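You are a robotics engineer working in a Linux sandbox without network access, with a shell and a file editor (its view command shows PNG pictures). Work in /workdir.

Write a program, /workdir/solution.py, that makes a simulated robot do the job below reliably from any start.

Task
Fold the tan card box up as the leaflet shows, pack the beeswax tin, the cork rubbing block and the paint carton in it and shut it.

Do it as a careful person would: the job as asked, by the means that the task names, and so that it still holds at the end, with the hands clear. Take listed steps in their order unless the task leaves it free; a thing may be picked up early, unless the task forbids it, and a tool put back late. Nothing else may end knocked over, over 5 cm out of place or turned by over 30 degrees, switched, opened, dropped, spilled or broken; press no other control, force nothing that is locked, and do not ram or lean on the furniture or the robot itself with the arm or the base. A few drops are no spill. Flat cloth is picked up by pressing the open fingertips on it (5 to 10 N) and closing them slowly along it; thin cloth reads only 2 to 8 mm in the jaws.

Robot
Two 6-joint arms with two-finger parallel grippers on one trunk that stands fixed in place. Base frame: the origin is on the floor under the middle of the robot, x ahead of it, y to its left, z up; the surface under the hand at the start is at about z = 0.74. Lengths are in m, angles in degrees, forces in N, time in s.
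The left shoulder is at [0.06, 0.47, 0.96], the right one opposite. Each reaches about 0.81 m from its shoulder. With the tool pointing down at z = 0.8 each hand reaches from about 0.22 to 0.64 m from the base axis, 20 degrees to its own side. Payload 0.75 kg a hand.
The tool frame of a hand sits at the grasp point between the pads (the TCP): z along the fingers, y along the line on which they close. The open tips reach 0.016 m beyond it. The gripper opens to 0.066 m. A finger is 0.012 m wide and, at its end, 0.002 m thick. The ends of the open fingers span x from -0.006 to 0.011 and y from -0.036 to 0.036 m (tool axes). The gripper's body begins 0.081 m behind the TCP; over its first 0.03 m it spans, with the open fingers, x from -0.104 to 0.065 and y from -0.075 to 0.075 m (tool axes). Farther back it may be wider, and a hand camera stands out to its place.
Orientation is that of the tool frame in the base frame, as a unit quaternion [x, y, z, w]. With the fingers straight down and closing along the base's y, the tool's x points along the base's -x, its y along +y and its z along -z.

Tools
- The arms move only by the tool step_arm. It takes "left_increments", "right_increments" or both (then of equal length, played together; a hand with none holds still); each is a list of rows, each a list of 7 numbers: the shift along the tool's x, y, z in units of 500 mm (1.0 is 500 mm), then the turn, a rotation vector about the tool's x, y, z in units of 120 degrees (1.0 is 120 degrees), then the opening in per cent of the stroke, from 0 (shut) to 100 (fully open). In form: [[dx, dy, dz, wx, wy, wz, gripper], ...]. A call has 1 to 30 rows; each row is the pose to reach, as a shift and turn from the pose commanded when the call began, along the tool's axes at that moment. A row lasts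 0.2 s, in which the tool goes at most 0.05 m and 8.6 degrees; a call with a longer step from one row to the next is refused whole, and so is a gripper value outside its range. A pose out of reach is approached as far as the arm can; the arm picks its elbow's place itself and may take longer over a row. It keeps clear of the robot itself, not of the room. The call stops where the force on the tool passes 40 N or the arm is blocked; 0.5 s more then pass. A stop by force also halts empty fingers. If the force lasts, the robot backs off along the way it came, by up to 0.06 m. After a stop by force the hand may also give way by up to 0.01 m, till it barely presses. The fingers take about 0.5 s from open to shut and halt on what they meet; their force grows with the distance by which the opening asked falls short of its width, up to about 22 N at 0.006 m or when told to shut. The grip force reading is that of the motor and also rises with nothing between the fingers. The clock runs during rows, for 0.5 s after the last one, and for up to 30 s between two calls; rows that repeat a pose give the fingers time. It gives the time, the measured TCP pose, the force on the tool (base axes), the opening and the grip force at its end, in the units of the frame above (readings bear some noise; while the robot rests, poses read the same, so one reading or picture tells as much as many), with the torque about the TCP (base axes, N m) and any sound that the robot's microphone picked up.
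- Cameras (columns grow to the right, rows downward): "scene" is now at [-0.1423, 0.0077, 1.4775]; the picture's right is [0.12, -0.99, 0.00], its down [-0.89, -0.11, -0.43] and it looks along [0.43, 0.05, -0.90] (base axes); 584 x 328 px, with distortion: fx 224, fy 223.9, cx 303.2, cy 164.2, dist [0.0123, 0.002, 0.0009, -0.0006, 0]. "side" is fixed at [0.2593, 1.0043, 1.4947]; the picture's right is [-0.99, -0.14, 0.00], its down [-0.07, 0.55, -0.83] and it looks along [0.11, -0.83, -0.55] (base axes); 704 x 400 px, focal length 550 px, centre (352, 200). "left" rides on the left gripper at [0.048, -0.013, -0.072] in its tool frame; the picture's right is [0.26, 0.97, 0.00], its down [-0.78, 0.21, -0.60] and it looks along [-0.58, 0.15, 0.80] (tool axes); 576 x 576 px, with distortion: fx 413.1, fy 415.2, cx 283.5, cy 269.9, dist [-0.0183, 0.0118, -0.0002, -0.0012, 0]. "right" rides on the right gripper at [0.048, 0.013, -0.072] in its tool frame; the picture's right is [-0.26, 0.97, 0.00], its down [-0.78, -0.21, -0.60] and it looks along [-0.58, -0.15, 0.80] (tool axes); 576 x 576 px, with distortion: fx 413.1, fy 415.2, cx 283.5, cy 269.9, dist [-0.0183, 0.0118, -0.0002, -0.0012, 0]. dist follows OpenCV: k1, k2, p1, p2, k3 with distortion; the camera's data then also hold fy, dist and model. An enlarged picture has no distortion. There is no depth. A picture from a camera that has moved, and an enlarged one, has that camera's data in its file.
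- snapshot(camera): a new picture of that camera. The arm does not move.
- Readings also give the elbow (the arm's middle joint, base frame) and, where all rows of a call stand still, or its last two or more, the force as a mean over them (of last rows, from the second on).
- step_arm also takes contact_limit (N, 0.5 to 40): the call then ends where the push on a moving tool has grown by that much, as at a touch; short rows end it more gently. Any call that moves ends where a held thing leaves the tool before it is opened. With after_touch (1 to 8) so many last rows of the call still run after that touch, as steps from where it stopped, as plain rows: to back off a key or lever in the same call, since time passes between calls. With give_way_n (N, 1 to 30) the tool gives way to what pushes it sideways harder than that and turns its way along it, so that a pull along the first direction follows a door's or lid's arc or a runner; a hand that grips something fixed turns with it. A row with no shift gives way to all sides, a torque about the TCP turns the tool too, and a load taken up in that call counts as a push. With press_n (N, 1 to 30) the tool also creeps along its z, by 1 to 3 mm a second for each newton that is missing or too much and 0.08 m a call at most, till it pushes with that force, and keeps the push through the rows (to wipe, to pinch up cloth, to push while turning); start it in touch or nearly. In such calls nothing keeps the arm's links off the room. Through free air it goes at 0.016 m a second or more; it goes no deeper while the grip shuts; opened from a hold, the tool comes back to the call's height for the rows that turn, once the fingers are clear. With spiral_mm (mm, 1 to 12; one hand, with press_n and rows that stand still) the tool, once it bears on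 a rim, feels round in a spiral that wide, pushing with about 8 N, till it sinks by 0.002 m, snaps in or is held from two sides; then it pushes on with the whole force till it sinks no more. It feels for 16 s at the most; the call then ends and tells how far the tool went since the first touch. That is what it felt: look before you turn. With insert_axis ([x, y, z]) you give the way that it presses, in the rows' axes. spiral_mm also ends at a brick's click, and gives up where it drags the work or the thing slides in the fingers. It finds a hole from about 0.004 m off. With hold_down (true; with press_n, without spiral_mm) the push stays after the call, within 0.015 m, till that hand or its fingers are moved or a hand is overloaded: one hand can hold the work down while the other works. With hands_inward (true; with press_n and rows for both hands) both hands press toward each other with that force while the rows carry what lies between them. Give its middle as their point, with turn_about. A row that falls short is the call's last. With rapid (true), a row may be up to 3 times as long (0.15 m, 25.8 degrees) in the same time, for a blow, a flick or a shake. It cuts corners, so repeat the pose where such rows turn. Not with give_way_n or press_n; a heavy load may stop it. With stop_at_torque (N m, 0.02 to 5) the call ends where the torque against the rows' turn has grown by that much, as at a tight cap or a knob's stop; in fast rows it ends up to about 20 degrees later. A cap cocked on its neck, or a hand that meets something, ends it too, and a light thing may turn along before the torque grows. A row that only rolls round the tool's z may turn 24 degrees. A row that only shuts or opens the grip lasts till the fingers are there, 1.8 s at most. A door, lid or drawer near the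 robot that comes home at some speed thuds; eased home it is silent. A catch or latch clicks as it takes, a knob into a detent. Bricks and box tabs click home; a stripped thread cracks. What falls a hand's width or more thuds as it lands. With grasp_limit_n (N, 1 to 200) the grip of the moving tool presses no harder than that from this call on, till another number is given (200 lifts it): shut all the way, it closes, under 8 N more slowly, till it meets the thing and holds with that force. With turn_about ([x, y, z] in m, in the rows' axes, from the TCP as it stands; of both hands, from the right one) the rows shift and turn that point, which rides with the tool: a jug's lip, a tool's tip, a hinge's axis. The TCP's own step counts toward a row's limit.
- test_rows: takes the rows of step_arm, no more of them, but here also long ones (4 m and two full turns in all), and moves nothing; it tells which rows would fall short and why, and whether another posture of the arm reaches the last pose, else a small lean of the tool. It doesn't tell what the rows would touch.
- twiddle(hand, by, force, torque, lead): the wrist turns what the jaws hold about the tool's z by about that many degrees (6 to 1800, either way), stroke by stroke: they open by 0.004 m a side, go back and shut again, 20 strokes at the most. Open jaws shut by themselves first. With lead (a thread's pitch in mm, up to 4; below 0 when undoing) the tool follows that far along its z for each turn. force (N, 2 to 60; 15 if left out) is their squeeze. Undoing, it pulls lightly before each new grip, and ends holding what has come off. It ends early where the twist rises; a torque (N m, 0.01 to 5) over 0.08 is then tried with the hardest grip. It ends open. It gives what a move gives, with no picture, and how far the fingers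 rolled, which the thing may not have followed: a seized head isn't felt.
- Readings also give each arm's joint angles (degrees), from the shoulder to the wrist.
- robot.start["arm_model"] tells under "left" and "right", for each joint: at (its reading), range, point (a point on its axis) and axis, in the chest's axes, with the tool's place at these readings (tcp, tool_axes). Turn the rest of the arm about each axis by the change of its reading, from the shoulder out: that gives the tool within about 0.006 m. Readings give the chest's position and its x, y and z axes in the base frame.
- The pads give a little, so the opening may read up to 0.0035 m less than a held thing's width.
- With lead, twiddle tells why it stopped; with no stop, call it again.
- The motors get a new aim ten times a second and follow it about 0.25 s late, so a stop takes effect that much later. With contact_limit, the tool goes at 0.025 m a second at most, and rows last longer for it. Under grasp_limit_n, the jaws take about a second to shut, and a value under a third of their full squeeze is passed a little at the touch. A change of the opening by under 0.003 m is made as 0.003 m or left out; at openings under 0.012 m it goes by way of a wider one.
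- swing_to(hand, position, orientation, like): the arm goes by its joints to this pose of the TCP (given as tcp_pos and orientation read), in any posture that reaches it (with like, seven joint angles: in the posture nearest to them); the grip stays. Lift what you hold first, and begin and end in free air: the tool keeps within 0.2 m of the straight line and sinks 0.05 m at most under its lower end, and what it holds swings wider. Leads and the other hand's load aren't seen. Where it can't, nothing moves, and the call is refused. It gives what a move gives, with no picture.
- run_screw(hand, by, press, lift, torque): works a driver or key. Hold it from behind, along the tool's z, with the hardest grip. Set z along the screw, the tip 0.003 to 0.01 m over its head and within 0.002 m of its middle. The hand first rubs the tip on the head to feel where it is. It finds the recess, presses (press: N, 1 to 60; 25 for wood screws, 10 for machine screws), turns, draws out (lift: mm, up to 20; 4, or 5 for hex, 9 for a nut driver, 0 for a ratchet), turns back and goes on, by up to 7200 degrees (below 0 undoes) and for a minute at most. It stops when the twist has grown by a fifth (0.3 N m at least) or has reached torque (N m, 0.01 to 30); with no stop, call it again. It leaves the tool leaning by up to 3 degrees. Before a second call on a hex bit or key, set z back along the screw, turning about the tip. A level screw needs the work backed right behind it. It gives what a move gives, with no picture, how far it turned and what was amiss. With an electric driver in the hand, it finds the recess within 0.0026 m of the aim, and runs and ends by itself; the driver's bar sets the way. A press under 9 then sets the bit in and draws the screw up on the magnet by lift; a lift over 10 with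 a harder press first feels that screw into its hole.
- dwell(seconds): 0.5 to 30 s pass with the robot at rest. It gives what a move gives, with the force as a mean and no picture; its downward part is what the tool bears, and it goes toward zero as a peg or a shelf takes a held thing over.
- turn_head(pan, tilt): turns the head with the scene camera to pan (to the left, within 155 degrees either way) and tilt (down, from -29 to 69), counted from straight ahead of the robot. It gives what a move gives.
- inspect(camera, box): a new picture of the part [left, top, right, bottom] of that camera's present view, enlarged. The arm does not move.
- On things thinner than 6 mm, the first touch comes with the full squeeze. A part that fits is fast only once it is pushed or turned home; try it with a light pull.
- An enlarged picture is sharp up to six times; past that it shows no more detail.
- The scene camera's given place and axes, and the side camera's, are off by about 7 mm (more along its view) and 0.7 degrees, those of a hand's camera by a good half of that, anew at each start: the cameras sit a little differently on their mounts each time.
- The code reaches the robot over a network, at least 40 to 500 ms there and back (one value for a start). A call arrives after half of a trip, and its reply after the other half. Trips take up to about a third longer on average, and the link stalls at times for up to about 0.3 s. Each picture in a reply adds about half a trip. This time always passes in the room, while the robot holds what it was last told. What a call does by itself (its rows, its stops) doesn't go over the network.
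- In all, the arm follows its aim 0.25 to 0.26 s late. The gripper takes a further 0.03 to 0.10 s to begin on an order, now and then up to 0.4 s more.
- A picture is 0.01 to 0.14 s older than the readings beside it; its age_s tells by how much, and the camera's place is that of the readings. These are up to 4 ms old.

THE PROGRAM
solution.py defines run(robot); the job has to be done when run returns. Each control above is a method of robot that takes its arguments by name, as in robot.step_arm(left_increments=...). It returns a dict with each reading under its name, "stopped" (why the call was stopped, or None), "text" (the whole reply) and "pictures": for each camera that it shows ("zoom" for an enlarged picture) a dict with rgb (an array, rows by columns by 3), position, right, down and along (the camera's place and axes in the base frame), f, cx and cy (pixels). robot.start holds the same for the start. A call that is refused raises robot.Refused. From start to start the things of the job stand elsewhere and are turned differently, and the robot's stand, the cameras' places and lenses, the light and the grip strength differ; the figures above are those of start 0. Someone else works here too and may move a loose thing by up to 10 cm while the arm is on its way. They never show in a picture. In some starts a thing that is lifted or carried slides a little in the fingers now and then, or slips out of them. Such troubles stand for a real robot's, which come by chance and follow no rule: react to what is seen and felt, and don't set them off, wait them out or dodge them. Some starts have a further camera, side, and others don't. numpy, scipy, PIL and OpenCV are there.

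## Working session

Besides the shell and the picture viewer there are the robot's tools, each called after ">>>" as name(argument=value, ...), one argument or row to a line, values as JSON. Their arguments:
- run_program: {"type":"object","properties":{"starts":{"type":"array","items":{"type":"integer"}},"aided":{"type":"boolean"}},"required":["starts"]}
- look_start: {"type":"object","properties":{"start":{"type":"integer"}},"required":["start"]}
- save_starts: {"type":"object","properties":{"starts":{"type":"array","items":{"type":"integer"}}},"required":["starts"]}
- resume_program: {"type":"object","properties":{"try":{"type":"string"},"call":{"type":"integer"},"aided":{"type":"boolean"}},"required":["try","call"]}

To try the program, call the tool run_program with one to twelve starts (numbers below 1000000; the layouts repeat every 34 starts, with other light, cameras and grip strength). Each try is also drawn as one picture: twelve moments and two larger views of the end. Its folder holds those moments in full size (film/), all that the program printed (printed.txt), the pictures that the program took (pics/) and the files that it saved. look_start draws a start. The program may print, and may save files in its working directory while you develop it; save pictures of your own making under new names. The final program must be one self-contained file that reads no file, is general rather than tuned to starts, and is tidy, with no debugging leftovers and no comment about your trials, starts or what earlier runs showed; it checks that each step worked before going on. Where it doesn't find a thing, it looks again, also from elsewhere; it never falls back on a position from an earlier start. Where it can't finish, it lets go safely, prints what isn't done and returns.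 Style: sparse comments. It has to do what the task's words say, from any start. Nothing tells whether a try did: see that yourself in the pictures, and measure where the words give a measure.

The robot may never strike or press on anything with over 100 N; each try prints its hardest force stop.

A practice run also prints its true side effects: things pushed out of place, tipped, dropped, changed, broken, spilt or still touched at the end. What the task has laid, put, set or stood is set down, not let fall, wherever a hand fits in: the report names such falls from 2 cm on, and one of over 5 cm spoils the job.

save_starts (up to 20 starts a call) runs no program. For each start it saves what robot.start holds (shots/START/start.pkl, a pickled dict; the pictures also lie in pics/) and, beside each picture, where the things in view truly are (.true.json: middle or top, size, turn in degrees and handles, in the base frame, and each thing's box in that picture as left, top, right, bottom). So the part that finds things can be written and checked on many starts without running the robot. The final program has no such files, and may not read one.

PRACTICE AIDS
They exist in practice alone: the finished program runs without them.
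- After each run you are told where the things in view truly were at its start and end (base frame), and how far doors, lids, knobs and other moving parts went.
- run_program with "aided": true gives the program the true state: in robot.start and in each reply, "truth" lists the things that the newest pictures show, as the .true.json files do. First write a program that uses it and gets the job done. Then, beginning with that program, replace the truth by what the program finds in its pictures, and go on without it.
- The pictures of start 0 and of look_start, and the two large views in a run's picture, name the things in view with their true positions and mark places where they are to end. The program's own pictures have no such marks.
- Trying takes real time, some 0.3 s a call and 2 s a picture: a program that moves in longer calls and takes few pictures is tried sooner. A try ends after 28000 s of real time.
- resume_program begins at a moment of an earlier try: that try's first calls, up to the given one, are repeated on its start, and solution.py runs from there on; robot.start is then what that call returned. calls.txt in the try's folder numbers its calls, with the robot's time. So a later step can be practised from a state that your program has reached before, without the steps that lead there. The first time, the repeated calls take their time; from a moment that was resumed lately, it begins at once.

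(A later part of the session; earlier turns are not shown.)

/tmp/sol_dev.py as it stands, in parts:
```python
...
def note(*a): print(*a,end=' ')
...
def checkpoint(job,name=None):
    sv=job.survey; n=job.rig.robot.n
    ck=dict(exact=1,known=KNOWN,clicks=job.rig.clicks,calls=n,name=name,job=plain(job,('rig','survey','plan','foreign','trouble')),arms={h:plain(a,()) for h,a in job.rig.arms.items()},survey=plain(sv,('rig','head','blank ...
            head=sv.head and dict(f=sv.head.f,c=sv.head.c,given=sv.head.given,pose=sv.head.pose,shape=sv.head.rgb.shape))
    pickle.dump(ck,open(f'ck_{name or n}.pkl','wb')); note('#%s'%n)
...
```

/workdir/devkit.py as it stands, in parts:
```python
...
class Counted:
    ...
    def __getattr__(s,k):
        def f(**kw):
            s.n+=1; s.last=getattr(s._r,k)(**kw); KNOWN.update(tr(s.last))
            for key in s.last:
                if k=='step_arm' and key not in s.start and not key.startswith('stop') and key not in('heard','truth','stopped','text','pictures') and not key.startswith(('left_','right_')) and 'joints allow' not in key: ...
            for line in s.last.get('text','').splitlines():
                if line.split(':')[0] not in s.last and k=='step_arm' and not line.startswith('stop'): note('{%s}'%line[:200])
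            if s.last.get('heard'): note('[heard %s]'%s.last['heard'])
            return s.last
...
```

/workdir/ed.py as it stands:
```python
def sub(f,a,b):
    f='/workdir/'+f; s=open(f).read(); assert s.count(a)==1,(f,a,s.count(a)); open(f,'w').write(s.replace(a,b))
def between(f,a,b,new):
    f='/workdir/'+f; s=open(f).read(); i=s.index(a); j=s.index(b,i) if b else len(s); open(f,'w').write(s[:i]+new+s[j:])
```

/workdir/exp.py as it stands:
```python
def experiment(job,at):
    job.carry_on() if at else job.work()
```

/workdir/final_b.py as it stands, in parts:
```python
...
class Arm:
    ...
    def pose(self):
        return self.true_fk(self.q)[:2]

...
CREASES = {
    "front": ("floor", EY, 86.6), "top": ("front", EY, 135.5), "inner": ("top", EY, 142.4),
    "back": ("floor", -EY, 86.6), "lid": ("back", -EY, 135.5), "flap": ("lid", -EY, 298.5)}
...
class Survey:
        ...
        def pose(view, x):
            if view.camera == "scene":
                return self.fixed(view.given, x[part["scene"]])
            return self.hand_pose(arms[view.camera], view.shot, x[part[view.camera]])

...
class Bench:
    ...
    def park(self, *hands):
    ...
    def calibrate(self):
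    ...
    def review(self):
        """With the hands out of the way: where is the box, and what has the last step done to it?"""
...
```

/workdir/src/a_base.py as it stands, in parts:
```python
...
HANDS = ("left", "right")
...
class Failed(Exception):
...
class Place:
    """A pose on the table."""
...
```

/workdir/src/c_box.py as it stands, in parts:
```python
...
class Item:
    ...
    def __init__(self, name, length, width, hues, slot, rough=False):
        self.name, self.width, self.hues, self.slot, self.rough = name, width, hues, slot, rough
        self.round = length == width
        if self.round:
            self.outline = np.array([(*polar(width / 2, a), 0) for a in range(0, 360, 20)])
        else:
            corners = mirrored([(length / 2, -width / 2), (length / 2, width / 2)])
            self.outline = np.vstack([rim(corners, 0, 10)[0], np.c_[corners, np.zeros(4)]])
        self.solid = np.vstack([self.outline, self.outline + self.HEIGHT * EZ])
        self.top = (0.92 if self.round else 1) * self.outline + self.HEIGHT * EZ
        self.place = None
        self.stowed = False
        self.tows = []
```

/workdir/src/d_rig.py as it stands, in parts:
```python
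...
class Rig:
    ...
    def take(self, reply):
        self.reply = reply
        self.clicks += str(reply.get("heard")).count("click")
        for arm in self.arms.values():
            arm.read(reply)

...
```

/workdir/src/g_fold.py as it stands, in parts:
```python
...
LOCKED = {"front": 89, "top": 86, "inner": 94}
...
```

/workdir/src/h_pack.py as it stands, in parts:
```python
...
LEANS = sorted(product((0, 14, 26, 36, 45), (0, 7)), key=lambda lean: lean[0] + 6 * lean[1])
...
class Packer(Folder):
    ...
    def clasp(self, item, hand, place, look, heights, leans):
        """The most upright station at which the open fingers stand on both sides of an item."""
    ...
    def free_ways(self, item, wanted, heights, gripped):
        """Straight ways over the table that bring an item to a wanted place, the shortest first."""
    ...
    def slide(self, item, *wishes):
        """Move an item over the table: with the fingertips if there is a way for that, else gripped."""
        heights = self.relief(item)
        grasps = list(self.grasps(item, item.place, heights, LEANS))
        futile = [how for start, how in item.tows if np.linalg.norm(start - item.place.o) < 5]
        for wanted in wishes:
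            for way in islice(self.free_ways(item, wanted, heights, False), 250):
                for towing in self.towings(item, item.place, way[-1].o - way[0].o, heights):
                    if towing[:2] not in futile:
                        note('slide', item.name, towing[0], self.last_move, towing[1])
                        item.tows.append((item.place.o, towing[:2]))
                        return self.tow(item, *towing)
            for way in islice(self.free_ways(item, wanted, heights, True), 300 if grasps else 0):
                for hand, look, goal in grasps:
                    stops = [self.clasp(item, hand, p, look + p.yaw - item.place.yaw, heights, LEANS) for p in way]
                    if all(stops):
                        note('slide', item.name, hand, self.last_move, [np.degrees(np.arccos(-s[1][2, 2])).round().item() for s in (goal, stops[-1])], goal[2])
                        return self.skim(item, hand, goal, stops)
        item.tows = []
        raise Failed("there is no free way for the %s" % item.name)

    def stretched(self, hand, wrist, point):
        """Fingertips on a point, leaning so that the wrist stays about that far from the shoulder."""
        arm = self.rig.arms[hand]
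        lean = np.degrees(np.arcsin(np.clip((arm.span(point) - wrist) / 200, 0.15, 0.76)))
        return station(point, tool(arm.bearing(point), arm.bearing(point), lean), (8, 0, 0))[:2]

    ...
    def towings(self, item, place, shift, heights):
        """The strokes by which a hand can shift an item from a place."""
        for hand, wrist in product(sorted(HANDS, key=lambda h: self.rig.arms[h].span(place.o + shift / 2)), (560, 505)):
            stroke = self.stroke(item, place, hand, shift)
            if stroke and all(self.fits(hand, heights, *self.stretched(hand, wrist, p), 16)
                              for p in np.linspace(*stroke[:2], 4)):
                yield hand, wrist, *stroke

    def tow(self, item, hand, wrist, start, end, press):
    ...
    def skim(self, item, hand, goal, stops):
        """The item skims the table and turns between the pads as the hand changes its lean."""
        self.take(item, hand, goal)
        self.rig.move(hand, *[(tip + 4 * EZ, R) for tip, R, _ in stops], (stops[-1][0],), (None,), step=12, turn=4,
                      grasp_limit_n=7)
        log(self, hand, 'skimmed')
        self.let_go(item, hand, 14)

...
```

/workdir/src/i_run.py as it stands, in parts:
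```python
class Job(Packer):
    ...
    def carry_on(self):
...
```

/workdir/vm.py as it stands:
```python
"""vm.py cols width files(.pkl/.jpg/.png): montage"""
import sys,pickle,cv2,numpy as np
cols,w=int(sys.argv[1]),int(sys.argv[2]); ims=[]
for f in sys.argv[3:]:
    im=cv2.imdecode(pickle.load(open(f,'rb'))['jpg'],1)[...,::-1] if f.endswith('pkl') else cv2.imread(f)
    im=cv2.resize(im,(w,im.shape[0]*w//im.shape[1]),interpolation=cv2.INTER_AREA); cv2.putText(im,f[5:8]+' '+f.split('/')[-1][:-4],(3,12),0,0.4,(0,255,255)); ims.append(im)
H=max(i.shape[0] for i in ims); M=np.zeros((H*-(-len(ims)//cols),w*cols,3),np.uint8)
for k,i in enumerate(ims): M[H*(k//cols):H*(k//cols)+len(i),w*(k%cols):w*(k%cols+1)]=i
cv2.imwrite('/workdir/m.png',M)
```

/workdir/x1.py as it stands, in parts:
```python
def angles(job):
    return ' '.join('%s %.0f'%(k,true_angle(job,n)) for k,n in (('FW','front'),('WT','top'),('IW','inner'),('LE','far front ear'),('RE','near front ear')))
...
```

```bash
cd /workdir; p=runs/113_start2041/pics; q=runs/113_start2053/pics; python3 vm.py 3 560 $p/524_zoom.png $p/534_zoom.png $p/543_zoom.png $q/547_zoom.png $q/559_zoom.png $q/628_zoom.png 2>/dev/null || python3 vm.py 3 560 $(ls $p/5[0-3]*zoom.png | tail -2) $p/543_zoom.png $q/547_zoom.png $q/559_zoom.png $q/628_zoom.png; sed -n '462,490p' runs/113_start2041/calls.txt | sed 's/ s / /;s/step_arm/sa/' | tr '\n' ';'; cat devkit.py build.py
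```

```text
462 894.4 turn_head;463 894.5 snapshot;464 894.6 inspect;465 896.3 turn_head;466 896.4 snapshot;467 896.5 inspect;468 897.9 turn_head;469 898.0 snapshot;470 900.5 sa;471 901.7 sa;472 901.7 snapshot;473 903.3 sa;474 904.1 sa;475 904.9 sa;476 906.1 sa;477 906.9 sa;478 909.2 sa;479 911.0 sa;480 913.2 sa;481 913.2 inspect;482 914.1 sa;483 914.9 sa;484 915.7 sa;485 917.1 sa;486 918.5 sa;487 920.8 sa;488 924.0 sa;489 924.1 inspect;490 924.3 inspect;
import pickle,base64,copy,traceback,time,io,sys,zlib
np.set_printoptions(precision=1,suppress=True,linewidth=200)
SHORT={'left side':'LS','right side':'RS','left front ear':'LFE','right front ear':'RFE','left back ear':'LBE','right back ear':'RBE','front wall':'FW','wall top':'WT','inner wall':'IW','back wall':'BW','lid':'LID','lid flap':'FL','left lid wing':'LW','right lid wing':'RW'}
Place.__str__=lambda s:"(%.0f,%.0f,%.1f)"%(s.x,s.y,s.yaw)
def tr(r): return {t['name']:t for t in r.get('truth') or []}
SAID={}; KNOWN={}; NREC=[0]
def tstr(r,full=False):
    t=tr(r); b=t.get('tan card box'); d={}
    if b: d['box']='%d,%d,%.0f%s'%(*[round(v*1000) for v in b['centre'][:2]],(b['yaw']%360)-180,' TILT%s'%b['tilt'] if b.get('tilt') else '')
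    d.update({v:'%d'%round(t['tan card box '+k]['now']) for k,v in SHORT.items() if 'tan card box '+k in t})
    out=' '.join('%s=%s'%(k,v) for k,v in d.items() if (v!='0' if full else SAID.get(k,'0')!=v)); SAID.update(d)
    return out
def note(*a): print(*a,end=' ')
class Counted:
    def __init__(s,robot,n): s._r=robot; s.n=n; s.start={'pictures':{},**robot.start}; s.Refused=robot.Refused; s.last=robot.start
    def __getattr__(s,k):
        def f(**kw):
            s.n+=1; s.last=getattr(s._r,k)(**kw); KNOWN.update(tr(s.last))
            for key in s.last:
                if k=='step_arm' and key not in s.start and not key.startswith('stop') and key not in('heard','truth','stopped','text','pictures') and not key.startswith(('left_','right_')) and 'joints allow' not in key: note('{%s: %s}'%(key,str(s.last[key])[:150]))
            for line in s.last.get('text','').splitlines():
                if line.split(':')[0] not in s.last and k=='step_arm' and not line.startswith('stop'): note('{%s}'%line[:200])
            if s.last.get('heard'): note('[heard %s]'%s.last['heard'])
            return s.last
        return f
def pl(v):
    if isinstance(v,Place): return ('Place',v.x,v.y,v.yaw)
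    if isinstance(v,Item): return ('Item',pl(v.place),v.stowed)
    return type(v)(pl(x) for x in v) if type(v) in(tuple,list) else {k:pl(x) for k,x in v.items()} if type(v) is dict else v
def unpl(v): return Place(*v[1:]) if type(v) is tuple and v and isinstance(v[0],str) and v[0]=='Place' else type(v)(unpl(x) for x in v) if type(v) in(tuple,list) else {k:unpl(x) for k,x in v.items()} if type(v) is dict else v
def plain(o,skip): return {k:pl(v) for k,v in o.__dict__.items() if k not in skip and not callable(v)}
def unplain(o,d):
    for k,v in d.items(): setattr(o,k,unpl(v))
def checkpoint(job,name=None):
    sv=job.survey; n=job.rig.robot.n
    ck=dict(exact=1,known=KNOWN,clicks=job.rig.clicks,calls=n,name=name,job=plain(job,('rig','survey','plan','foreign','trouble')),arms={h:plain(a,()) for h,a in job.rig.arms.items()},survey=plain(sv,('rig','head','blank')),
            head=sv.head and dict(f=sv.head.f,c=sv.head.c,given=sv.head.given,pose=sv.head.pose,shape=sv.head.rgb.shape))
    pickle.dump(ck,open(f'ck_{name or n}.pkl','wb')); note('#%s'%n)
def stage(job):
    checkpoint(job)
    if 'hook' in globals(): hook(job)
def make(robot):
    if STATE is None: return Job(Counted(robot,0)),None
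    ck=pickle.loads(base64.b64decode(STATE)); KNOWN.update(ck['known'])
    init=Arm.__init__; Arm.__init__=lambda s,h,st:unplain(s,ck['arms'][h]); job=Job(Counted(robot,ck['calls'])); Arm.__init__=init
    j=ck['job']; j.pop('holder',0); j.setdefault('done',list(j.pop('tries',__import__('collections').Counter()).elements()))
    for a in job.rig.arms.values(): a.range[2,0]=a.STRAIGHT; a.__dict__.setdefault('home',a.q)
    items=job.items; job.rig.clicks=ck['clicks']; unplain(job.survey,ck['survey']); unplain(job,ck['job'])
    if job.items is not items:
        for it,(_,p,s) in zip(items,job.items): it.place,it.stowed=p,s
        job.items=items
    if job.table_end is None: job.table_end=-345
    for c in HANDS+('scene',): job.survey.gains.setdefault(c,1)
    job.survey.head_pose=job.survey.head_pose or HEAD_POSES[0]
    v=job.survey.head=View.__new__(View); v.__dict__.update(ck['head']); v.rgb=np.zeros(v.shape,np.uint8)
    if not ck.get('exact'):
        for a in job.rig.arms.values(): a.bias[:]=0
        job.rig.adrift=set(HANDS); job.park(*HANDS)
    else: job.rig.adrift=set()
    return job,ck['name'] or 'stage'
def log(job,h,tag=''):
    a=job.rig.arms[h]; r=job.rig.reply
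    f=lambda v:','.join('%d'%round(x) for x in v); note('\n  '+tag,'m',f(job.rig.miss(h)@job.box.R),'w%.0f'%a.width,'F',f(np.array(r[h+'_contact_force'])@job.box.R),tstr(r))
def shot(job,pts=None,cam='side'):
    b=job.box; pts=b.world(pts if pts is not None else [(x,y,z) for x in(-150,150) for y in(-200,200) for z in(0,100)])
    if cam=='scene': return job.survey.zoom(pts)
    if not hasattr(job.rig,'side'): job.rig.side=View(job.rig.robot.snapshot(camera='side')['pictures']['side'],'side')
    uv=job.rig.side.pixels(pts); m=(uv.min(0)+uv.max(0))/2; hw=max(np.ptp(uv[:,0]),np.ptp(uv[:,1])*1.76,118)/2; hw=vec(hw,hw/1.76)
    job.rig.robot.inspect(camera='side',box=[int(v) for v in np.clip(np.r_[m-hw,m+hw],0,(704,400)*2)])
def run(robot):
    job,at=make(robot); t=time.time(); out=sys.stdout
    if STATE is None: sys.stdout=open('log.txt','w',buffering=1)
    try: experiment(job,at); print('\nDONE')
    except Failed as e: print('\nFAILED',e,[f'{f.name}:{f.lineno}' for f in traceback.extract_tb(e.__traceback__)][1:4],tstr(job.rig.reply))
    except Exception: traceback.print_exc(file=sys.stdout)
    print('clock %.0f'%job.rig.reply['clock'],'real %.0f'%(time.time()-t),'cpu %.0f'%time.process_time())
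    if STATE is None:
        sys.stdout.close(); sys.stdout=out; s=open('log.txt').read()
        print('\n'.join(l[:130] for l in re.findall(r'Trouble.*|FAILED.*|DONE|\w*Error.*',s))); print({n:job.tries(n) for n in job.done if job.tries(n)>1},tstr(job.rig.robot.last,True))
LONG={'far':'left','near':'right'}
FULL={'front':'front wall','top':'wall top','inner':'inner wall','back':'back wall','lid':'lid','flap':'lid flap'}
def true_name(n):
    if n in FULL: return 'tan card box '+FULL[n]
    a,b=n.split(' ',1); return 'tan card box %s %s'%(LONG[a],'lid wing' if b=='wing' else b)
def true_angle(job,n): return KNOWN.get(true_name(n),{}).get('now',0)
def record(job,view,angles=None,tag=''):
    pickle.dump(dict(jpg=cv2.imencode('.png',view.rgb)[1],f=view.f,c=view.c,pose=view.pose,box=pl(job.box),angles={n:true_angle(job,n) for n in CREASES},believed=dict(job.angles),truth=dict(KNOWN),seen=list(tr(job.rig.robot.last)),tag=tag,camera=view.camera,hue=job.survey.card_hue),open('view%03d.pkl'%job.rig.robot.n,'wb'))
def said(job,box,share):
    b=KNOWN.get('tan card box')
    if not b:
        if share<0.7: note('[share %.2f]'%share)
        return
    e=np.array([box.x-b['centre'][0]*1000,box.y-b['centre'][1]*1000,(box.yaw-b['yaw'])%360-180])
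    if share<0.7 or np.abs(e-getattr(job,'off',e)).max()>2.5 or not hasattr(job,'off'): note('[reloc err',e,'%.2f]'%share)
    if not hasattr(job,'off'): job.off=e
def judged(job):
    names=[n for name,ch in job.doubts for n in ch[0]]
    note('\n  =',job.box,*['%s %d%s'%(n,job.angles[n],'(%d)'%round(true_angle(job,n)) if KNOWN else '') for n in names],tstr(job.rig.robot.last))
def tips(job,h,tag,out):
    a=job.rig.arms[h]; R=a.pose()[1]; s=np.sign(R[:,1]@job.box.R@out)
    o,i=[job.spot(h,(5,k*s*a.width/2,0)) for k in(1,-1)]
    note(tag,'w%.1f g%.0f in %.1f,%.1f out %.1f,%.1f'%(a.width,a.grip,i@out,i[2],o@out,o[2]),'Fz%.0f;'%job.rig.reply[h+'_contact_force'][2])
def sighted(job,h,v,e,pose,n,shift):
    note('sight',n,shift@job.box.R)
    im=v.rgb.copy()
    for P,c in((v.pose,(255,0,0)),(pose,(0,255,0))):
        for u in v.pixels(e[0],P):
            if np.abs(u).max()<2000: cv2.circle(im,tuple(int(x) for x in u),1,c,-1)
    cv2.imwrite('hand%03d.jpg'%job.rig.robot.n,im[...,::-1]); record(job,v,tag='hand')
def spotted(job,view,item,seen=0):
    p=item.place if seen==0 else seen; t=KNOWN.get(item.name); record(job,view,tag='items')
    s='%s %s'%(item.name[:4],p)
    if seen!=0 or p is None or job.survey.score<0.8 or not hasattr(item,'told') or np.linalg.norm(item.told-p.o)>4:
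        note('\n  '*(item is job.items[0] and seen==0)+s,'%.2f'%job.survey.score,'' if not t else 'e%s'%np.array([p.x-t['centre'][0]*1000,p.y-t['centre'][1]*1000]).round() if p else 'true %s'%t['centre'])
    if p and seen==0: item.told=p.o
"""build.py exp.py [run checkpoint] : assemble a development solution.py"""
import sys,glob,pickle,base64
src=''.join(open(f).read() for f in sorted(glob.glob('/workdir/src/*.py')))
state=None
if len(sys.argv)>3:
    run=glob.glob(f'/workdir/runs/{sys.argv[2]}*')[0]
    ck=pickle.load(open(f'{run}/ck_{sys.argv[3]}.pkl','rb')); state=base64.b64encode(pickle.dumps(ck)).decode()
    print('try',run.split('/')[-1],'call',ck['calls'])
open('/workdir/solution.py','w').write(src+'\nSTATE=%r\n'%state+open('/workdir/devkit.py').read()+open(sys.argv[1]).read())
```

View /workdir/m.png

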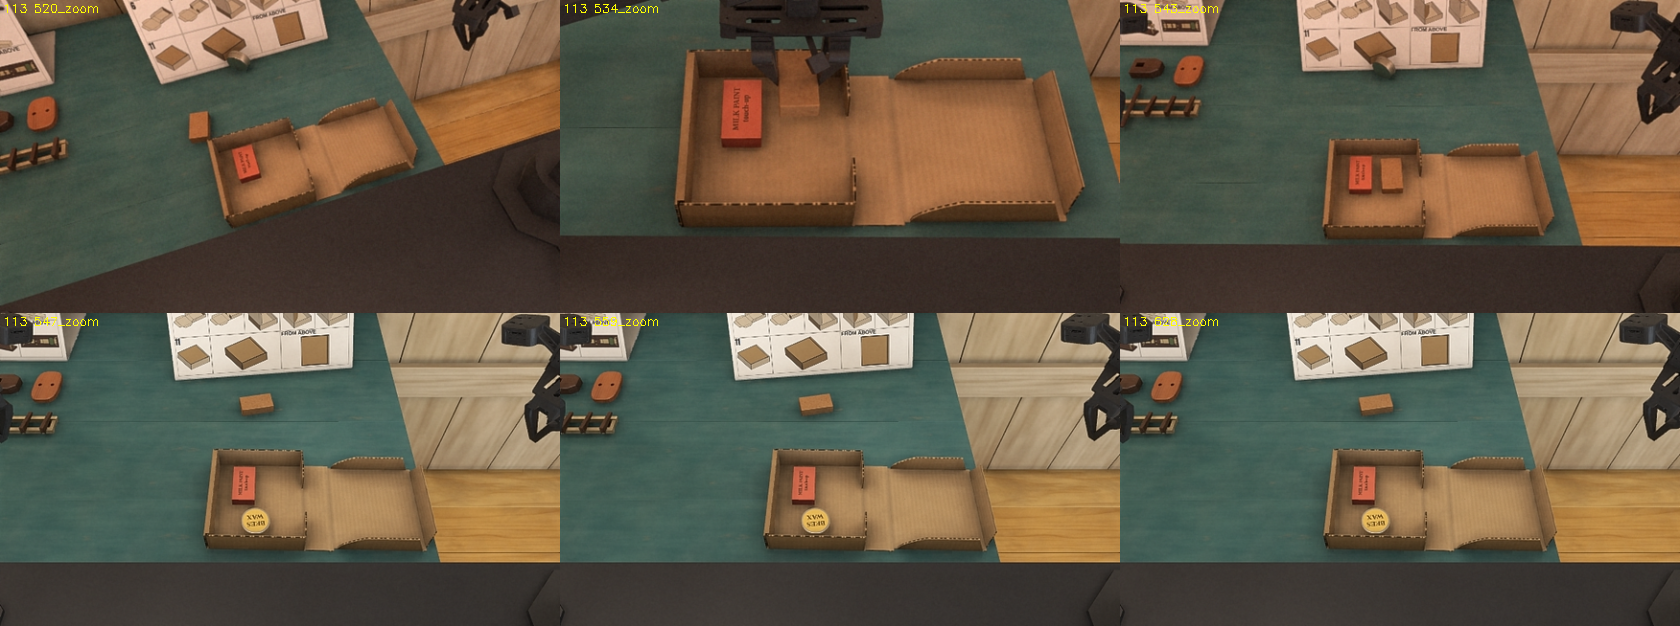

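```bash
cd /workdir; grep -h "left the tool" runs/*/log.txt runs/*/printed.txt | grep -o "Trouble in [a-z ]*: stopped in row [0-9]* ([a-z]*" | sort | uniq -c; grep -l "left the tool" runs/*/log.txt | tr '\n' ' '; echo; for r in $(grep -l "left the tool" runs/10*/log.txt); do grep -B4 -A1 "left the tool" $r | cut -c1-140 | tail -5; echo --; done | head -60; sed -n '425,462p' runs/113_start2041/calls.txt | sed 's/ s / /;s/step_arm/sa/' | tr '\n' ';'; ls runs/113_start2041/pics/*.png | xargs -n1 basename | tail -40 | head -20 | tr '\n' ' '
```

```text
      2 Trouble in packing the beeswax tin: stopped in row 6 (left
      3 Trouble in packing the beeswax tin: stopped in row 6 (right
      1 Trouble in packing the beeswax tin: stopped in row 7 (right
      4 Trouble in packing the paint carton: stopped in row 6 (left
runs/106_start1029/log.txt runs/108_start1053/log.txt 
>> moving the box to pack it 
  = (325,6,-1.0) box=322,8,-1 FL=77 #424 
>> packing the paint carton pain (470,290,16.0) 0.96 e[ 3. -2.] 
  gripped g14 m -1,-1,-1 w41 F 2,-2,3  Trouble in packing the paint carton: stopped in row 6 (left hand): the held thing left the tool; the 
(swing left [ 3.1 -0.1  3. ]) (swing right [2.2 0.4 1. ]) 
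--
  = (329,9,-0.7)  #456 
  pain (557,233,64.0) 0.96 e[-3. -1.] 
>> packing the paint carton pain (560,232,64.0) 0.94 e[ 0. -2.] 
  gripped g15 m 0,0,-2 w41 F -6,2,4  Trouble in packing the paint carton: stopped in row 6 (left hand): the held thing left the tool; the co
(swing left [1.2 0.3 2.1]) (swing right [2.3 0.9 2.8]) 
--
425 840.4 inspect;426 840.6 inspect;427 843.3 sa;428 844.5 sa;429 844.5 snapshot;430 846.0 sa;431 846.8 sa;432 847.6 sa;433 848.8 sa;434 849.6 sa;435 850.4 sa;436 852.2 sa;437 854.0 sa;438 856.5 sa;439 858.3 sa;440 861.1 sa;441 861.9 swing_to;442 862.7 swing_to;443 862.7 inspect;444 862.9 inspect;445 868.5 sa;446 869.7 sa;447 869.8 snapshot;448 871.8 sa;449 872.6 sa;450 873.4 sa;451 874.2 sa;452 875.4 sa;453 876.4 sa;454 877.2 sa;455 878.0 sa;456 880.7 sa;457 887.3 sa;458 889.7 sa;459 892.5 sa;460 892.6 inspect;461 892.8 inspect;462 894.4 turn_head;458_zoom.png 467_zoom.png 468_zoom.png 471_right.png 477_zoom.png 478_zoom.png 481_right.png 496_zoom.png 497_zoom.png 500_left.png 513_zoom.png 514_zoom.png 516_scene.png 517_zoom.png 519_scene.png 520_zoom.png 522_scene.png 525_left.png 534_zoom.png 542_zoom.png 
```

```bash
cd /workdir; cat > x4.py <<'EOF'
def experiment(job,at):
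    if not at:
        job.park(*HANDS); job.calibrate(); checkpoint(job,'cal'); return
    job.rig.take(job.rig.robot.start); job.rig.adrift=set(HANDS)
    for a in job.rig.arms.values(): a.aim=a.reading; a.goal=a.pose()
    job.park(*HANDS)
    job.angles.update({n:89 for n in CREASES if 'side' in n or 'ear' in n.split()[-1] or 'wing' in n}); job.angles.update(LOCKED); job.angles['flap']=76
    job.box=Place(336,12,-1); job.rig.clicks=2; job.done=['seating the front wall']*2+['moving the box to pack it']*5; job.roomy=True
    for it in job.items: it.stowed='cork' not in it.name; it.place=None
    job.review()
    _h=job.hover
    def hover(*a):
        r=_h(*a); note('hover',r[0],r[1]); return r
    job.hover=hover
    job.carry_on()
EOF
python3 build.py x4.py; for r in 106_start1029 108_start1053; do grep -A4 "left the tool" runs/$r/log.txt | cut -c1-150; done; for r in 111_start2061 113_start2045 113_start2071; do echo $r; grep -B9 -A1 swing_to runs/$r/calls.txt | tail -12 | awk '{printf "%s %s %.1f; ", $1,$4,$2-p; p=$2}'; echo; done
```

```text
  gripped g14 m -1,-1,-1 w41 F 2,-2,3  Trouble in packing the paint carton: stopped in row 6 (left hand): the held thing left the tool; the commanded 
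(swing left [ 3.1 -0.1  3. ]) (swing right [2.2 0.4 1. ]) 
  = (325,6,-1.0)  #440 
>> packing the paint carton pain (469,291,16.0) 0.95 e[ 3. -2.] 
  gripped g15 m -1,0,-1 w41 F 4,-2,0  
  gripped g15 m 0,0,-2 w41 F -6,2,4  Trouble in packing the paint carton: stopped in row 6 (left hand): the held thing left the tool; the commanded po
(swing left [1.2 0.3 2.1]) (swing right [2.3 0.9 2.8]) 
  = (329,9,-0.7)  #474 
>> packing the paint carton pain (559,233,64.0) 0.95 e[-1. -2.] 
  gripped g15 m 0,0,-1 w41 F 0,1,4  
111_start2061
449 snapshot 900.0; 450 step_arm 1.6; 451 step_arm 0.8; 452 step_arm 0.8; 453 step_arm 1.3; 454 step_arm 1.8; 455 step_arm 2.4; 456 step_arm 2.0; 457 step_arm 2.4; 458 swing_to 0.8; 459 swing_to 0.9; 460 inspect 0.1; 
113_start2045
485 step_arm 949.2; 486 step_arm 0.8; 487 step_arm 0.9; 488 step_arm 0.7; 489 step_arm 1.9; 490 step_arm 1.8; 491 step_arm 2.4; 492 step_arm 1.8; 493 step_arm 2.6; 494 swing_to 0.8; 495 swing_to 0.9; 496 inspect 0.1; 
113_start2071
488 step_arm 939.9; 489 step_arm 1.2; 490 step_arm 0.8; 491 step_arm 0.9; 492 step_arm 1.8; 493 step_arm 1.8; 494 step_arm 3.0; 495 step_arm 1.8; 496 step_arm 2.6; 497 swing_to 0.8; 498 swing_to 0.8; 499 inspect 0.0; 
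```

>>> run_program(
  starts=[2053],
  aided=true,
)

```text
start 2053: the program ran to its end; ended at 57 s after 35 calls; force stops 0; side effects: none; picture: runs/114_start2053/film.png
truly, at the start (base frame, m): tan card box middle [0.312, 0.097, 0.741], turned -172.0 degrees; beeswax tin middle [0.608, 0.234, 0.75], turned 35.0 degrees; tan card box inside top [0.312, 0.095, 0.743], turned -172.0 degrees; cork rubbing block middle [0.536, 0.008, 0.75], turned -74.0 degrees; paint carton middle [0.453, 0.324, 0.75], turned -46.0 degrees; tan card box back wall middle [0.327, -0.013, 0.741], turned to -0.0 degrees (shut 90.0, open 0.0); tan card box lid middle [0.341, -0.118, 0.741], turned to 0.0 degrees (shut 90.0, open 0.0); tan card box left back ear middle [0.442, 0.003, 0.741], turned to 0.0 degrees (shut 90.0, open 0.0); tan card box left lid wing middle [0.447, -0.107, 0.741], turned to 0.0 degrees (shut 90.0, open 0.0); tan card box right back ear middle [0.212, -0.028, 0.741], turned to 0.0 degrees (shut 90.0, open 0.0); tan card box right lid wing middle [0.237, -0.136, 0.741], turned to 0.0 degrees (shut 90.0, open 0.0); tan card box left side middle [0.427, 0.113, 0.741], turned to 0.0 degrees (shut 90.0, open 0.0); tan card box lid flap middle [0.355, -0.219, 0.741], turned to 0.0 degrees (shut 90.0, open 0.0); tapered walnut key middle [0.532, 0.461, 0.757], turned -90.0 degrees; tan card box right side middle [0.197, 0.081, 0.741], turned to 0.0 degrees (shut 90.0, open 0.0); tapered walnut key middle [0.532, 0.503, 0.757], turned -90.0 degrees
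truly, at the end (base frame, m): tan card box middle [0.312, 0.097, 0.741], turned -172.0 degrees; beeswax tin middle [0.608, 0.234, 0.75], turned 35.0 degrees; tan card box inside top [0.312, 0.095, 0.743], turned -172.0 degrees; cork rubbing block middle [0.536, 0.008, 0.75], turned -74.0 degrees; paint carton middle [0.453, 0.324, 0.75], turned -46.0 degrees; tan card box inner wall middle [0.289, 0.262, 0.741], turned to -0.0 degrees (shut 90.0, open 0.0); tan card box wall top middle [0.293, 0.235, 0.741], turned to -0.0 degrees (shut 90.0, open 0.0); tan card box lid flap middle [0.355, -0.219, 0.741], turned to 0.0 degrees (shut 90.0, open 0.0); tapered walnut key middle [0.532, 0.461, 0.757], turned -90.0 degrees; tan card box left front ear middle [0.411, 0.224, 0.741], turned to -0.0 degrees (shut 90.0, open 0.0); tan card box front wall middle [0.296, 0.207, 0.741], turned to -0.0 degrees (shut 90.0, open 0.0); tapered walnut key middle [0.532, 0.503, 0.757], turned -90.0 degrees; tapered walnut key middle [0.532, 0.545, 0.757], turned -90.0 degrees; pin rest middle [0.532, 0.545, 0.747], turned -90.0 degrees; walnut treadle bar middle [0.532, 0.587, 0.756], turned -90.0 degrees; tan card box right front ear middle [0.181, 0.193, 0.741], turned to -0.0 degrees (shut 90.0, open 0.0)
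truly, parts that move: tan card box back wall turns from 90 (shut) to 0 (open) degrees: -0 at the start, -0 to -0 on the way, -0 at the end; tan card box lid turns from 90 (shut) to 0 (open) degrees: 0 at the start, 0 to 0 on the way, 0 at the end; tan card box left back ear turns from 90 (shut) to 0 (open) degrees: 0 at the start, 0 to 0 on the way, 0 at the end; tan card box left lid wing turns from 90 (shut) to 0 (open) degrees: 0 at the start, 0 to 0 on the way, 0 at the end; tan card box right back ear turns from 90 (shut) to 0 (open) degrees: 0 at the start, 0 to 0 on the way, 0 at the end; tan card box right lid wing turns from 90 (shut) to 0 (open) degrees: 0 at the start, 0 to 0 on the way, 0 at the end; tan card box left side turns from 90 (shut) to 0 (open) degrees: 0 at the start, 0 to 0 on the way, 0 at the end; tan card box lid flap turns from 90 (shut) to 0 (open) degrees: 0 at the start, 0 to 0 on the way, 0 at the end
DONE
{} box=312,97,8
```

```bash
cd /workdir; cat > t37.py <<'EOF'
import glob,cv2,numpy as np,json,re
rows=[]
for r in ('113_start2041','113_start2045','113_start2071'):
    calls=[l.split() for l in open(f'runs/{r}/calls.txt')]
    sw=[int(c[0]) for c in calls if c[3]=='swing_to'][-1]
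    pc=[int(c[0]) for c in calls if c[3] in('inspect','snapshot')]
    pics=sorted(glob.glob(f'runs/{r}/pics/*.png'))[-len(pc):]
    m=dict(zip(pc,pics)); before=[c for c in pc if c<sw]; after=[c for c in pc if c>sw]
    print(r,sw,[(c,m[c][-13:]) for c in before[-3:]+after[:2]])
    a,b=cv2.imread(m[before[-2]]),cv2.imread(m[after[1]]); h=cv2.imread(m[before[-1]])
    d=cv2.absdiff(a,b)*3 if a.shape==b.shape else a
    rows.append(np.hstack([cv2.resize(x,(560,315)) for x in (a,b,d)]))
cv2.imwrite('m.png',np.vstack(rows))
EOF
python3 t37.py
cat > t38.py <<'EOF'
from ed import sub, between
sub('src/c_box.py','self.tows = []','self.attempts = []')
between('src/h_pack.py','        futile = [how','    def stretched','''
        def untried(*how):
            """A way that has left the item where it lay isn't tried again while there are others."""
            if any(how == old and np.linalg.norm(start - item.place.o) < 8 for start, old in item.attempts):
                return False
            item.attempts.append((item.place.o, how))
            return True

        for wanted in wishes:
            for way in islice(self.free_ways(item, wanted, heights, False), 250):
                shift = way[-1].o - way[0].o
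                for towing in self.towings(item, item.place, shift, heights):
                    if untried(*towing[:2], item.rough * round(np.degrees(np.arctan2(shift[1], shift[0])) / 30)):
                        note('slide', item.name, towing[0], self.last_move, towing[1])
                        return self.tow(item, *towing)
            for way in islice(self.free_ways(item, wanted, heights, True), 300 if grasps else 0):
                for hand, look, goal in grasps:
                    stops = [self.clasp(item, hand, p, look + p.yaw - item.place.yaw, heights, LEANS) for p in way]
                    if all(stops) and untried(hand, round(look / 30)):
                        note('slide', item.name, hand, self.last_move, [np.degrees(np.arccos(-s[1][2, 2])).round().item() for s in (goal, stops[-1])], goal[2])
                        return self.skim(item, hand, goal, stops)
        item.attempts = []
        raise Failed("there is no free way for the %s" % item.name)

''')
EOF
python3 t38.py; python3 build.py x4.py 114_start2053 cal
```

```text
113_start2041 442 [(425, '/477_zoom.png'), (426, '/478_zoom.png'), (429, '481_right.png'), (443, '/496_zoom.png'), (444, '/497_zoom.png')]
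113_start2045 495 [(476, '/529_zoom.png'), (477, '/530_zoom.png'), (480, '533_right.png'), (496, '/550_zoom.png'), (497, '/551_zoom.png')]
113_start2071 498 [(483, '/536_zoom.png'), (484, '/537_zoom.png'), (487, '540_right.png'), (499, '/552_zoom.png'), (500, '/553_zoom.png')]
try 114_start2053 call 35
```

View /workdir/m.png

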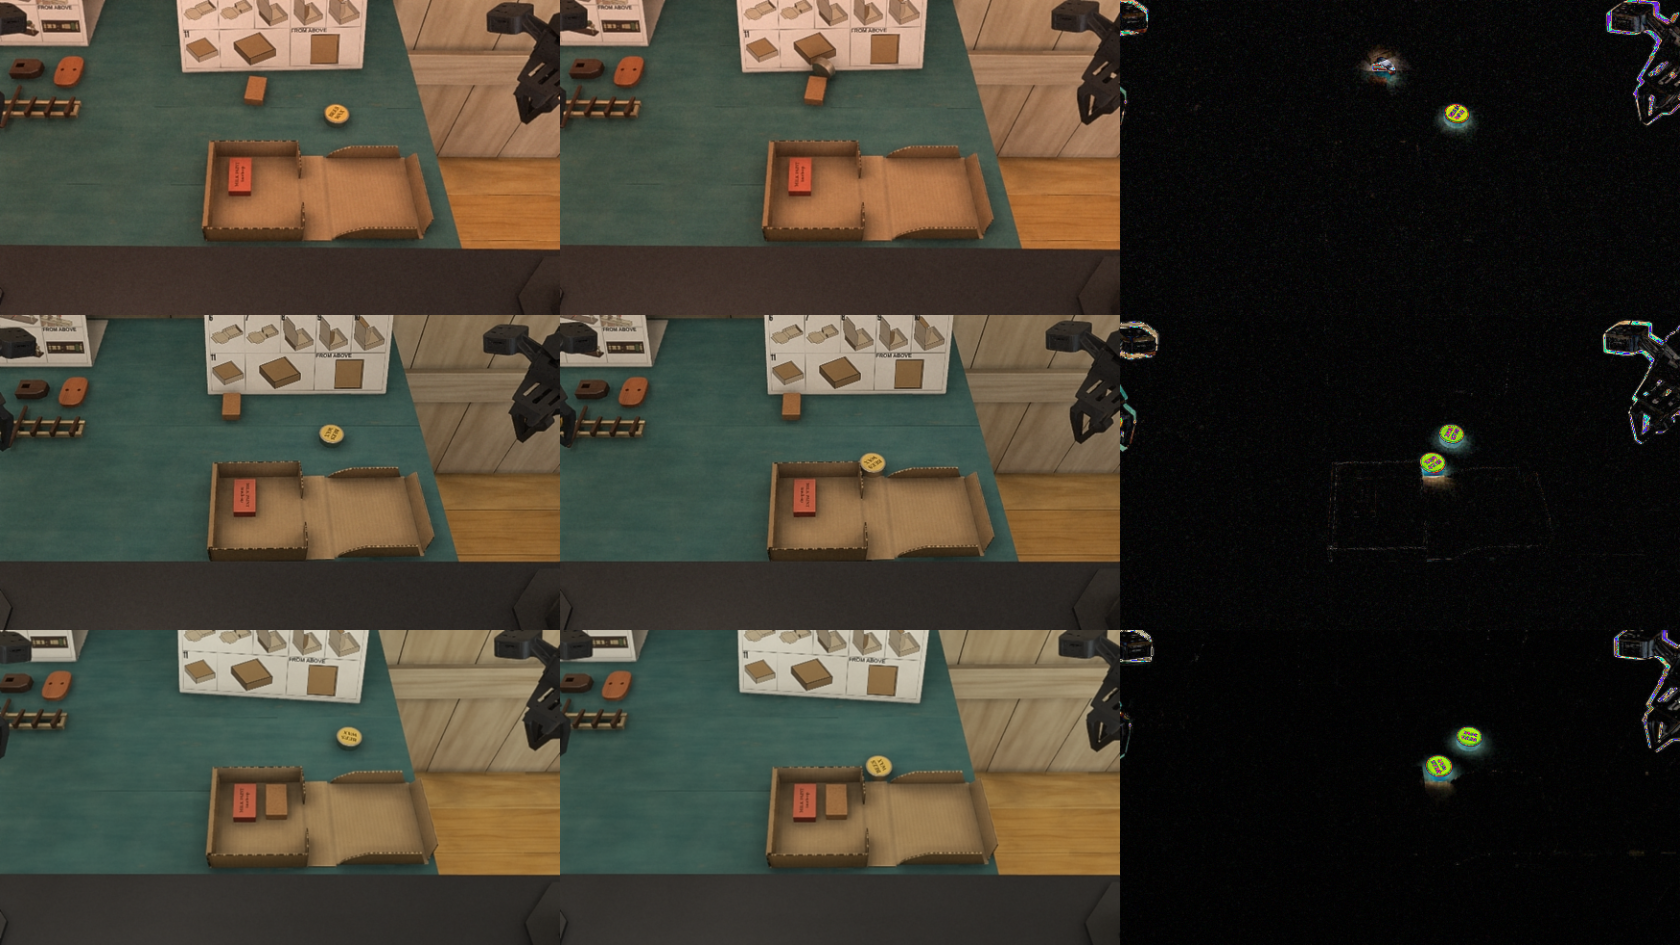

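>>> resume_program(
  try="113_start2053",
  call=492,
  aided=true,
)

```text
start 2053: the program ran to its end; ended at 1136 s after 100 calls; force stops 1, the hardest at 40 N; side effects: none; picture: runs/115_start2053/film.png
truly, at the start (base frame, m): tan card box middle [0.312, 0.097, 0.741], turned -172.0 degrees; beeswax tin middle [0.608, 0.234, 0.75], turned 35.0 degrees; tan card box inside top [0.312, 0.095, 0.743], turned -172.0 degrees; cork rubbing block middle [0.536, 0.008, 0.75], turned -74.0 degrees; paint carton middle [0.453, 0.324, 0.75], turned -46.0 degrees; tan card box back wall middle [0.327, -0.013, 0.741], turned to -0.0 degrees (shut 90.0, open 0.0); tan card box lid middle [0.341, -0.118, 0.741], turned to 0.0 degrees (shut 90.0, open 0.0); tan card box left back ear middle [0.442, 0.003, 0.741], turned to 0.0 degrees (shut 90.0, open 0.0); tan card box left lid wing middle [0.447, -0.107, 0.741], turned to 0.0 degrees (shut 90.0, open 0.0); tan card box right back ear middle [0.212, -0.028, 0.741], turned to 0.0 degrees (shut 90.0, open 0.0); tan card box right lid wing middle [0.237, -0.136, 0.741], turned to 0.0 degrees (shut 90.0, open 0.0); tan card box left side middle [0.427, 0.113, 0.741], turned to 0.0 degrees (shut 90.0, open 0.0); tan card box lid flap middle [0.355, -0.219, 0.741], turned to 0.0 degrees (shut 90.0, open 0.0); tapered walnut key middle [0.532, 0.461, 0.757], turned -90.0 degrees; tan card box right side middle [0.197, 0.081, 0.741], turned to 0.0 degrees (shut 90.0, open 0.0); tapered walnut key middle [0.532, 0.503, 0.757], turned -90.0 degrees
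truly, at the end (base frame, m): tan card box middle [0.348, 0.03, 0.741], turned -174.0 degrees; beeswax tin middle [0.301, 0.036, 0.753], turned 105.0 degrees; tan card box inside top [0.348, 0.028, 0.743], turned -174.0 degrees; cork rubbing block middle [0.384, 0.01, 0.753], turned 8.0 degrees; paint carton middle [0.378, 0.072, 0.753], turned 8.0 degrees; tapered walnut key middle [0.532, 0.461, 0.757], turned -90.0 degrees; tapered walnut key middle [0.532, 0.503, 0.757], turned -90.0 degrees; tapered walnut key middle [0.532, 0.545, 0.757], turned -90.0 degrees; pin rest middle [0.532, 0.545, 0.747], turned -90.0 degrees; tan card box wall top middle [0.339, 0.113, 0.791], turned to 82.5 degrees (shut 90.0, open 0.0); walnut treadle bar middle [0.532, 0.587, 0.756], turned -90.0 degrees; tan card box front wall middle [0.338, 0.116, 0.766], turned to 89.5 degrees (shut 90.0, open 0.0); tan card box left front ear middle [0.401, 0.12, 0.766], turned to 89.6 degrees (shut 90.0, open 0.0); tan card box inner wall middle [0.339, 0.109, 0.767], turned to 96.6 degrees (shut 90.0, open 0.0); tan card box lid flap middle [0.34, 0.105, 0.773], turned to 87.9 degrees (shut 90.0, open 0.0); brass pivot pin middle [0.529, 0.629, 0.756], turned -90.0 degrees
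truly, parts that move: tan card box back wall turns from 90 (shut) to 0 (open) degrees: -0 at the start, -0.2 to 90.5 on the way, 87.3 at the end; tan card box lid turns from 90 (shut) to 0 (open) degrees: 0 at the start, -0.9 to 91.8 on the way, 91.6 at the end; tan card box left back ear turns from 90 (shut) to 0 (open) degrees: 0 at the start, -27.9 to 150.4 on the way, 90.1 at the end; tan card box left lid wing turns from 90 (shut) to 0 (open) degrees: 0 at the start, 0 to 155.9 on the way, 92.4 at the end; tan card box right back ear turns from 90 (shut) to 0 (open) degrees: 0 at the start, -40 to 147 on the way, 90 at the end; tan card box right lid wing turns from 90 (shut) to 0 (open) degrees: 0 at the start, 0 to 151.6 on the way, 90.2 at the end; tan card box left side turns from 90 (shut) to 0 (open) degrees: 0 at the start, 0 to 146.4 on the way, 88.9 at the end; tan card box lid flap turns from 90 (shut) to 0 (open) degrees: 0 at the start, 0 to 130.3 on the way, 87.9 at the end
(swing left [-0.9  2.   6.4]) (swing right [2.9 1.  6.3]) [reloc err [-6.7 -2.4 -0.1] 0.69] 
  = (329,10,-1.1) box=336,12,-1 WT=82 FL=76 LW=93 RW=90 #40 
  pain (367,38,-2.0) 0.95 e[-4. -0.] cork (579,16,-76.0) 0.96 e[-9. -0.] bees (287,15,-102.0) 0.99 e[-3. -1.] 
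>> fetching the cork rubbing block slide cork rubbing block left (-32, 192, 0) 560 cork (594,4,-80.0) 0.92 e[  6. -12.] hover [ 5.4 -5.   0. ] -4 Trouble in fetching the cork rubbing block: the left hand can't reach [596. -42. 760.]
[reloc err [-6.7 -2.4 -0.1] 0.70] 
  = (329,10,-1.1)  #52 cork (581,27,-76.0) 0.96 e[-9. -0.] 
>> fetching the cork rubbing block slide cork rubbing block left (-56, 152, 0) 560 cork (596,16,-80.0) 0.92 e[  6. -11.] hover [ 5.6 -4.5  0. ] -4 Trouble in fetching the cork rubbing block: the left hand can't reach [608. -29. 757.]
[reloc err [-6.7 -2.4 -0.1] 0.70] 
  = (329,10,-1.1)  #64 cork (574,38,-76.0) 0.96 e[-9. -0.] 
>> fetching the cork rubbing block slide cork rubbing block left (-88, 80, 0) 560 cork (586,29,-76.0) 0.94 e[ 3. -9.] hover [ 4.9 -4.   0. ] 0 
  pressed m 1,-3,9 w16 F -6,6,8 LS=89 LFE=90 LBE=89 FW=90 IW=97 
  dragged m -1,3,0 w16 F -8,6,-1 RS=90 RFE=90 [reloc err [-6.7 -2.5 -0.1] 0.69] 
  = (329,10,-1.1)  #77 cork (500,123,-90.0) 0.97 e[-8. -1.] 
>> packing the cork rubbing block cork (503,120,-90.0) 0.99 e[-5. -4.] hover [ 2.9 -2.6  0. ] 0 
  gripped g16 m 2,-1,4 w39 F -6,4,0  
  over m 0,-1,-2 w39 F -11,18,0 RBE=87 [reloc err [-6.6 -2.6 -0.1] 0.70] 
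  down m 1,-2,4 w39 F -5,7,8  
  = (329,10,-1.1)  #100 cork (364,-23,-2.0) 0.79 e[-4. -2.] 
>> shutting the lid sight 59 [-2.3  0.5 -0.7] 
  stands m 2,3,0 w11 F -2,5,15 box=336,11,-1 LFE=91 
  lifted m 3,-3,1 w2 F -5,-11,-1 box=336,10,-1 LFE=90 LID=14 FL=62 
  let go m 1,1,-2 w30 F 1,0,-6 box=335,10,-2 LID=-1 FL=70 
  under m 3,1,0 w0 F -5,-1,5  
  stood m 1,0,-1 w0 F -4,-12,5 box=336,10,-2 LBE=90 RBE=90 BW=90 LID=1 
  lid64 m 0,-1,-2 w0 F -4,-8,2 LID=65 
  lid62 m -2,0,-5 w0 F 7,10,-3 FW=89 LID=64 FL=74 
  lid61 m -2,0,-4 w0 F 6,9,-4 box=335,11,-1 FW=90 BW=89 FL=86 
  lid67 m -1,0,-2 w0 F -5,-8,6 box=336,13,-1 BW=90 LID=68 FL=94 
  lid73 m 0,-1,-3 w0 F -5,-10,6 box=337,14,0 LID=75 FL=99 
  lid79 m -1,-1,-4 w0 F -4,-9,6 box=337,13,0 TILT1 LID=82 FL=100 
  down m -2,0,1 w0 F -5,-9,12 box=347,28,6 LID=92 FL=88 LW=92 
  = (342,27,6.5) back 88(87) lid 91(92) flap 88(88) box=348,30,6 #135 
DONE
clock 1135 real 265 cpu 10
```

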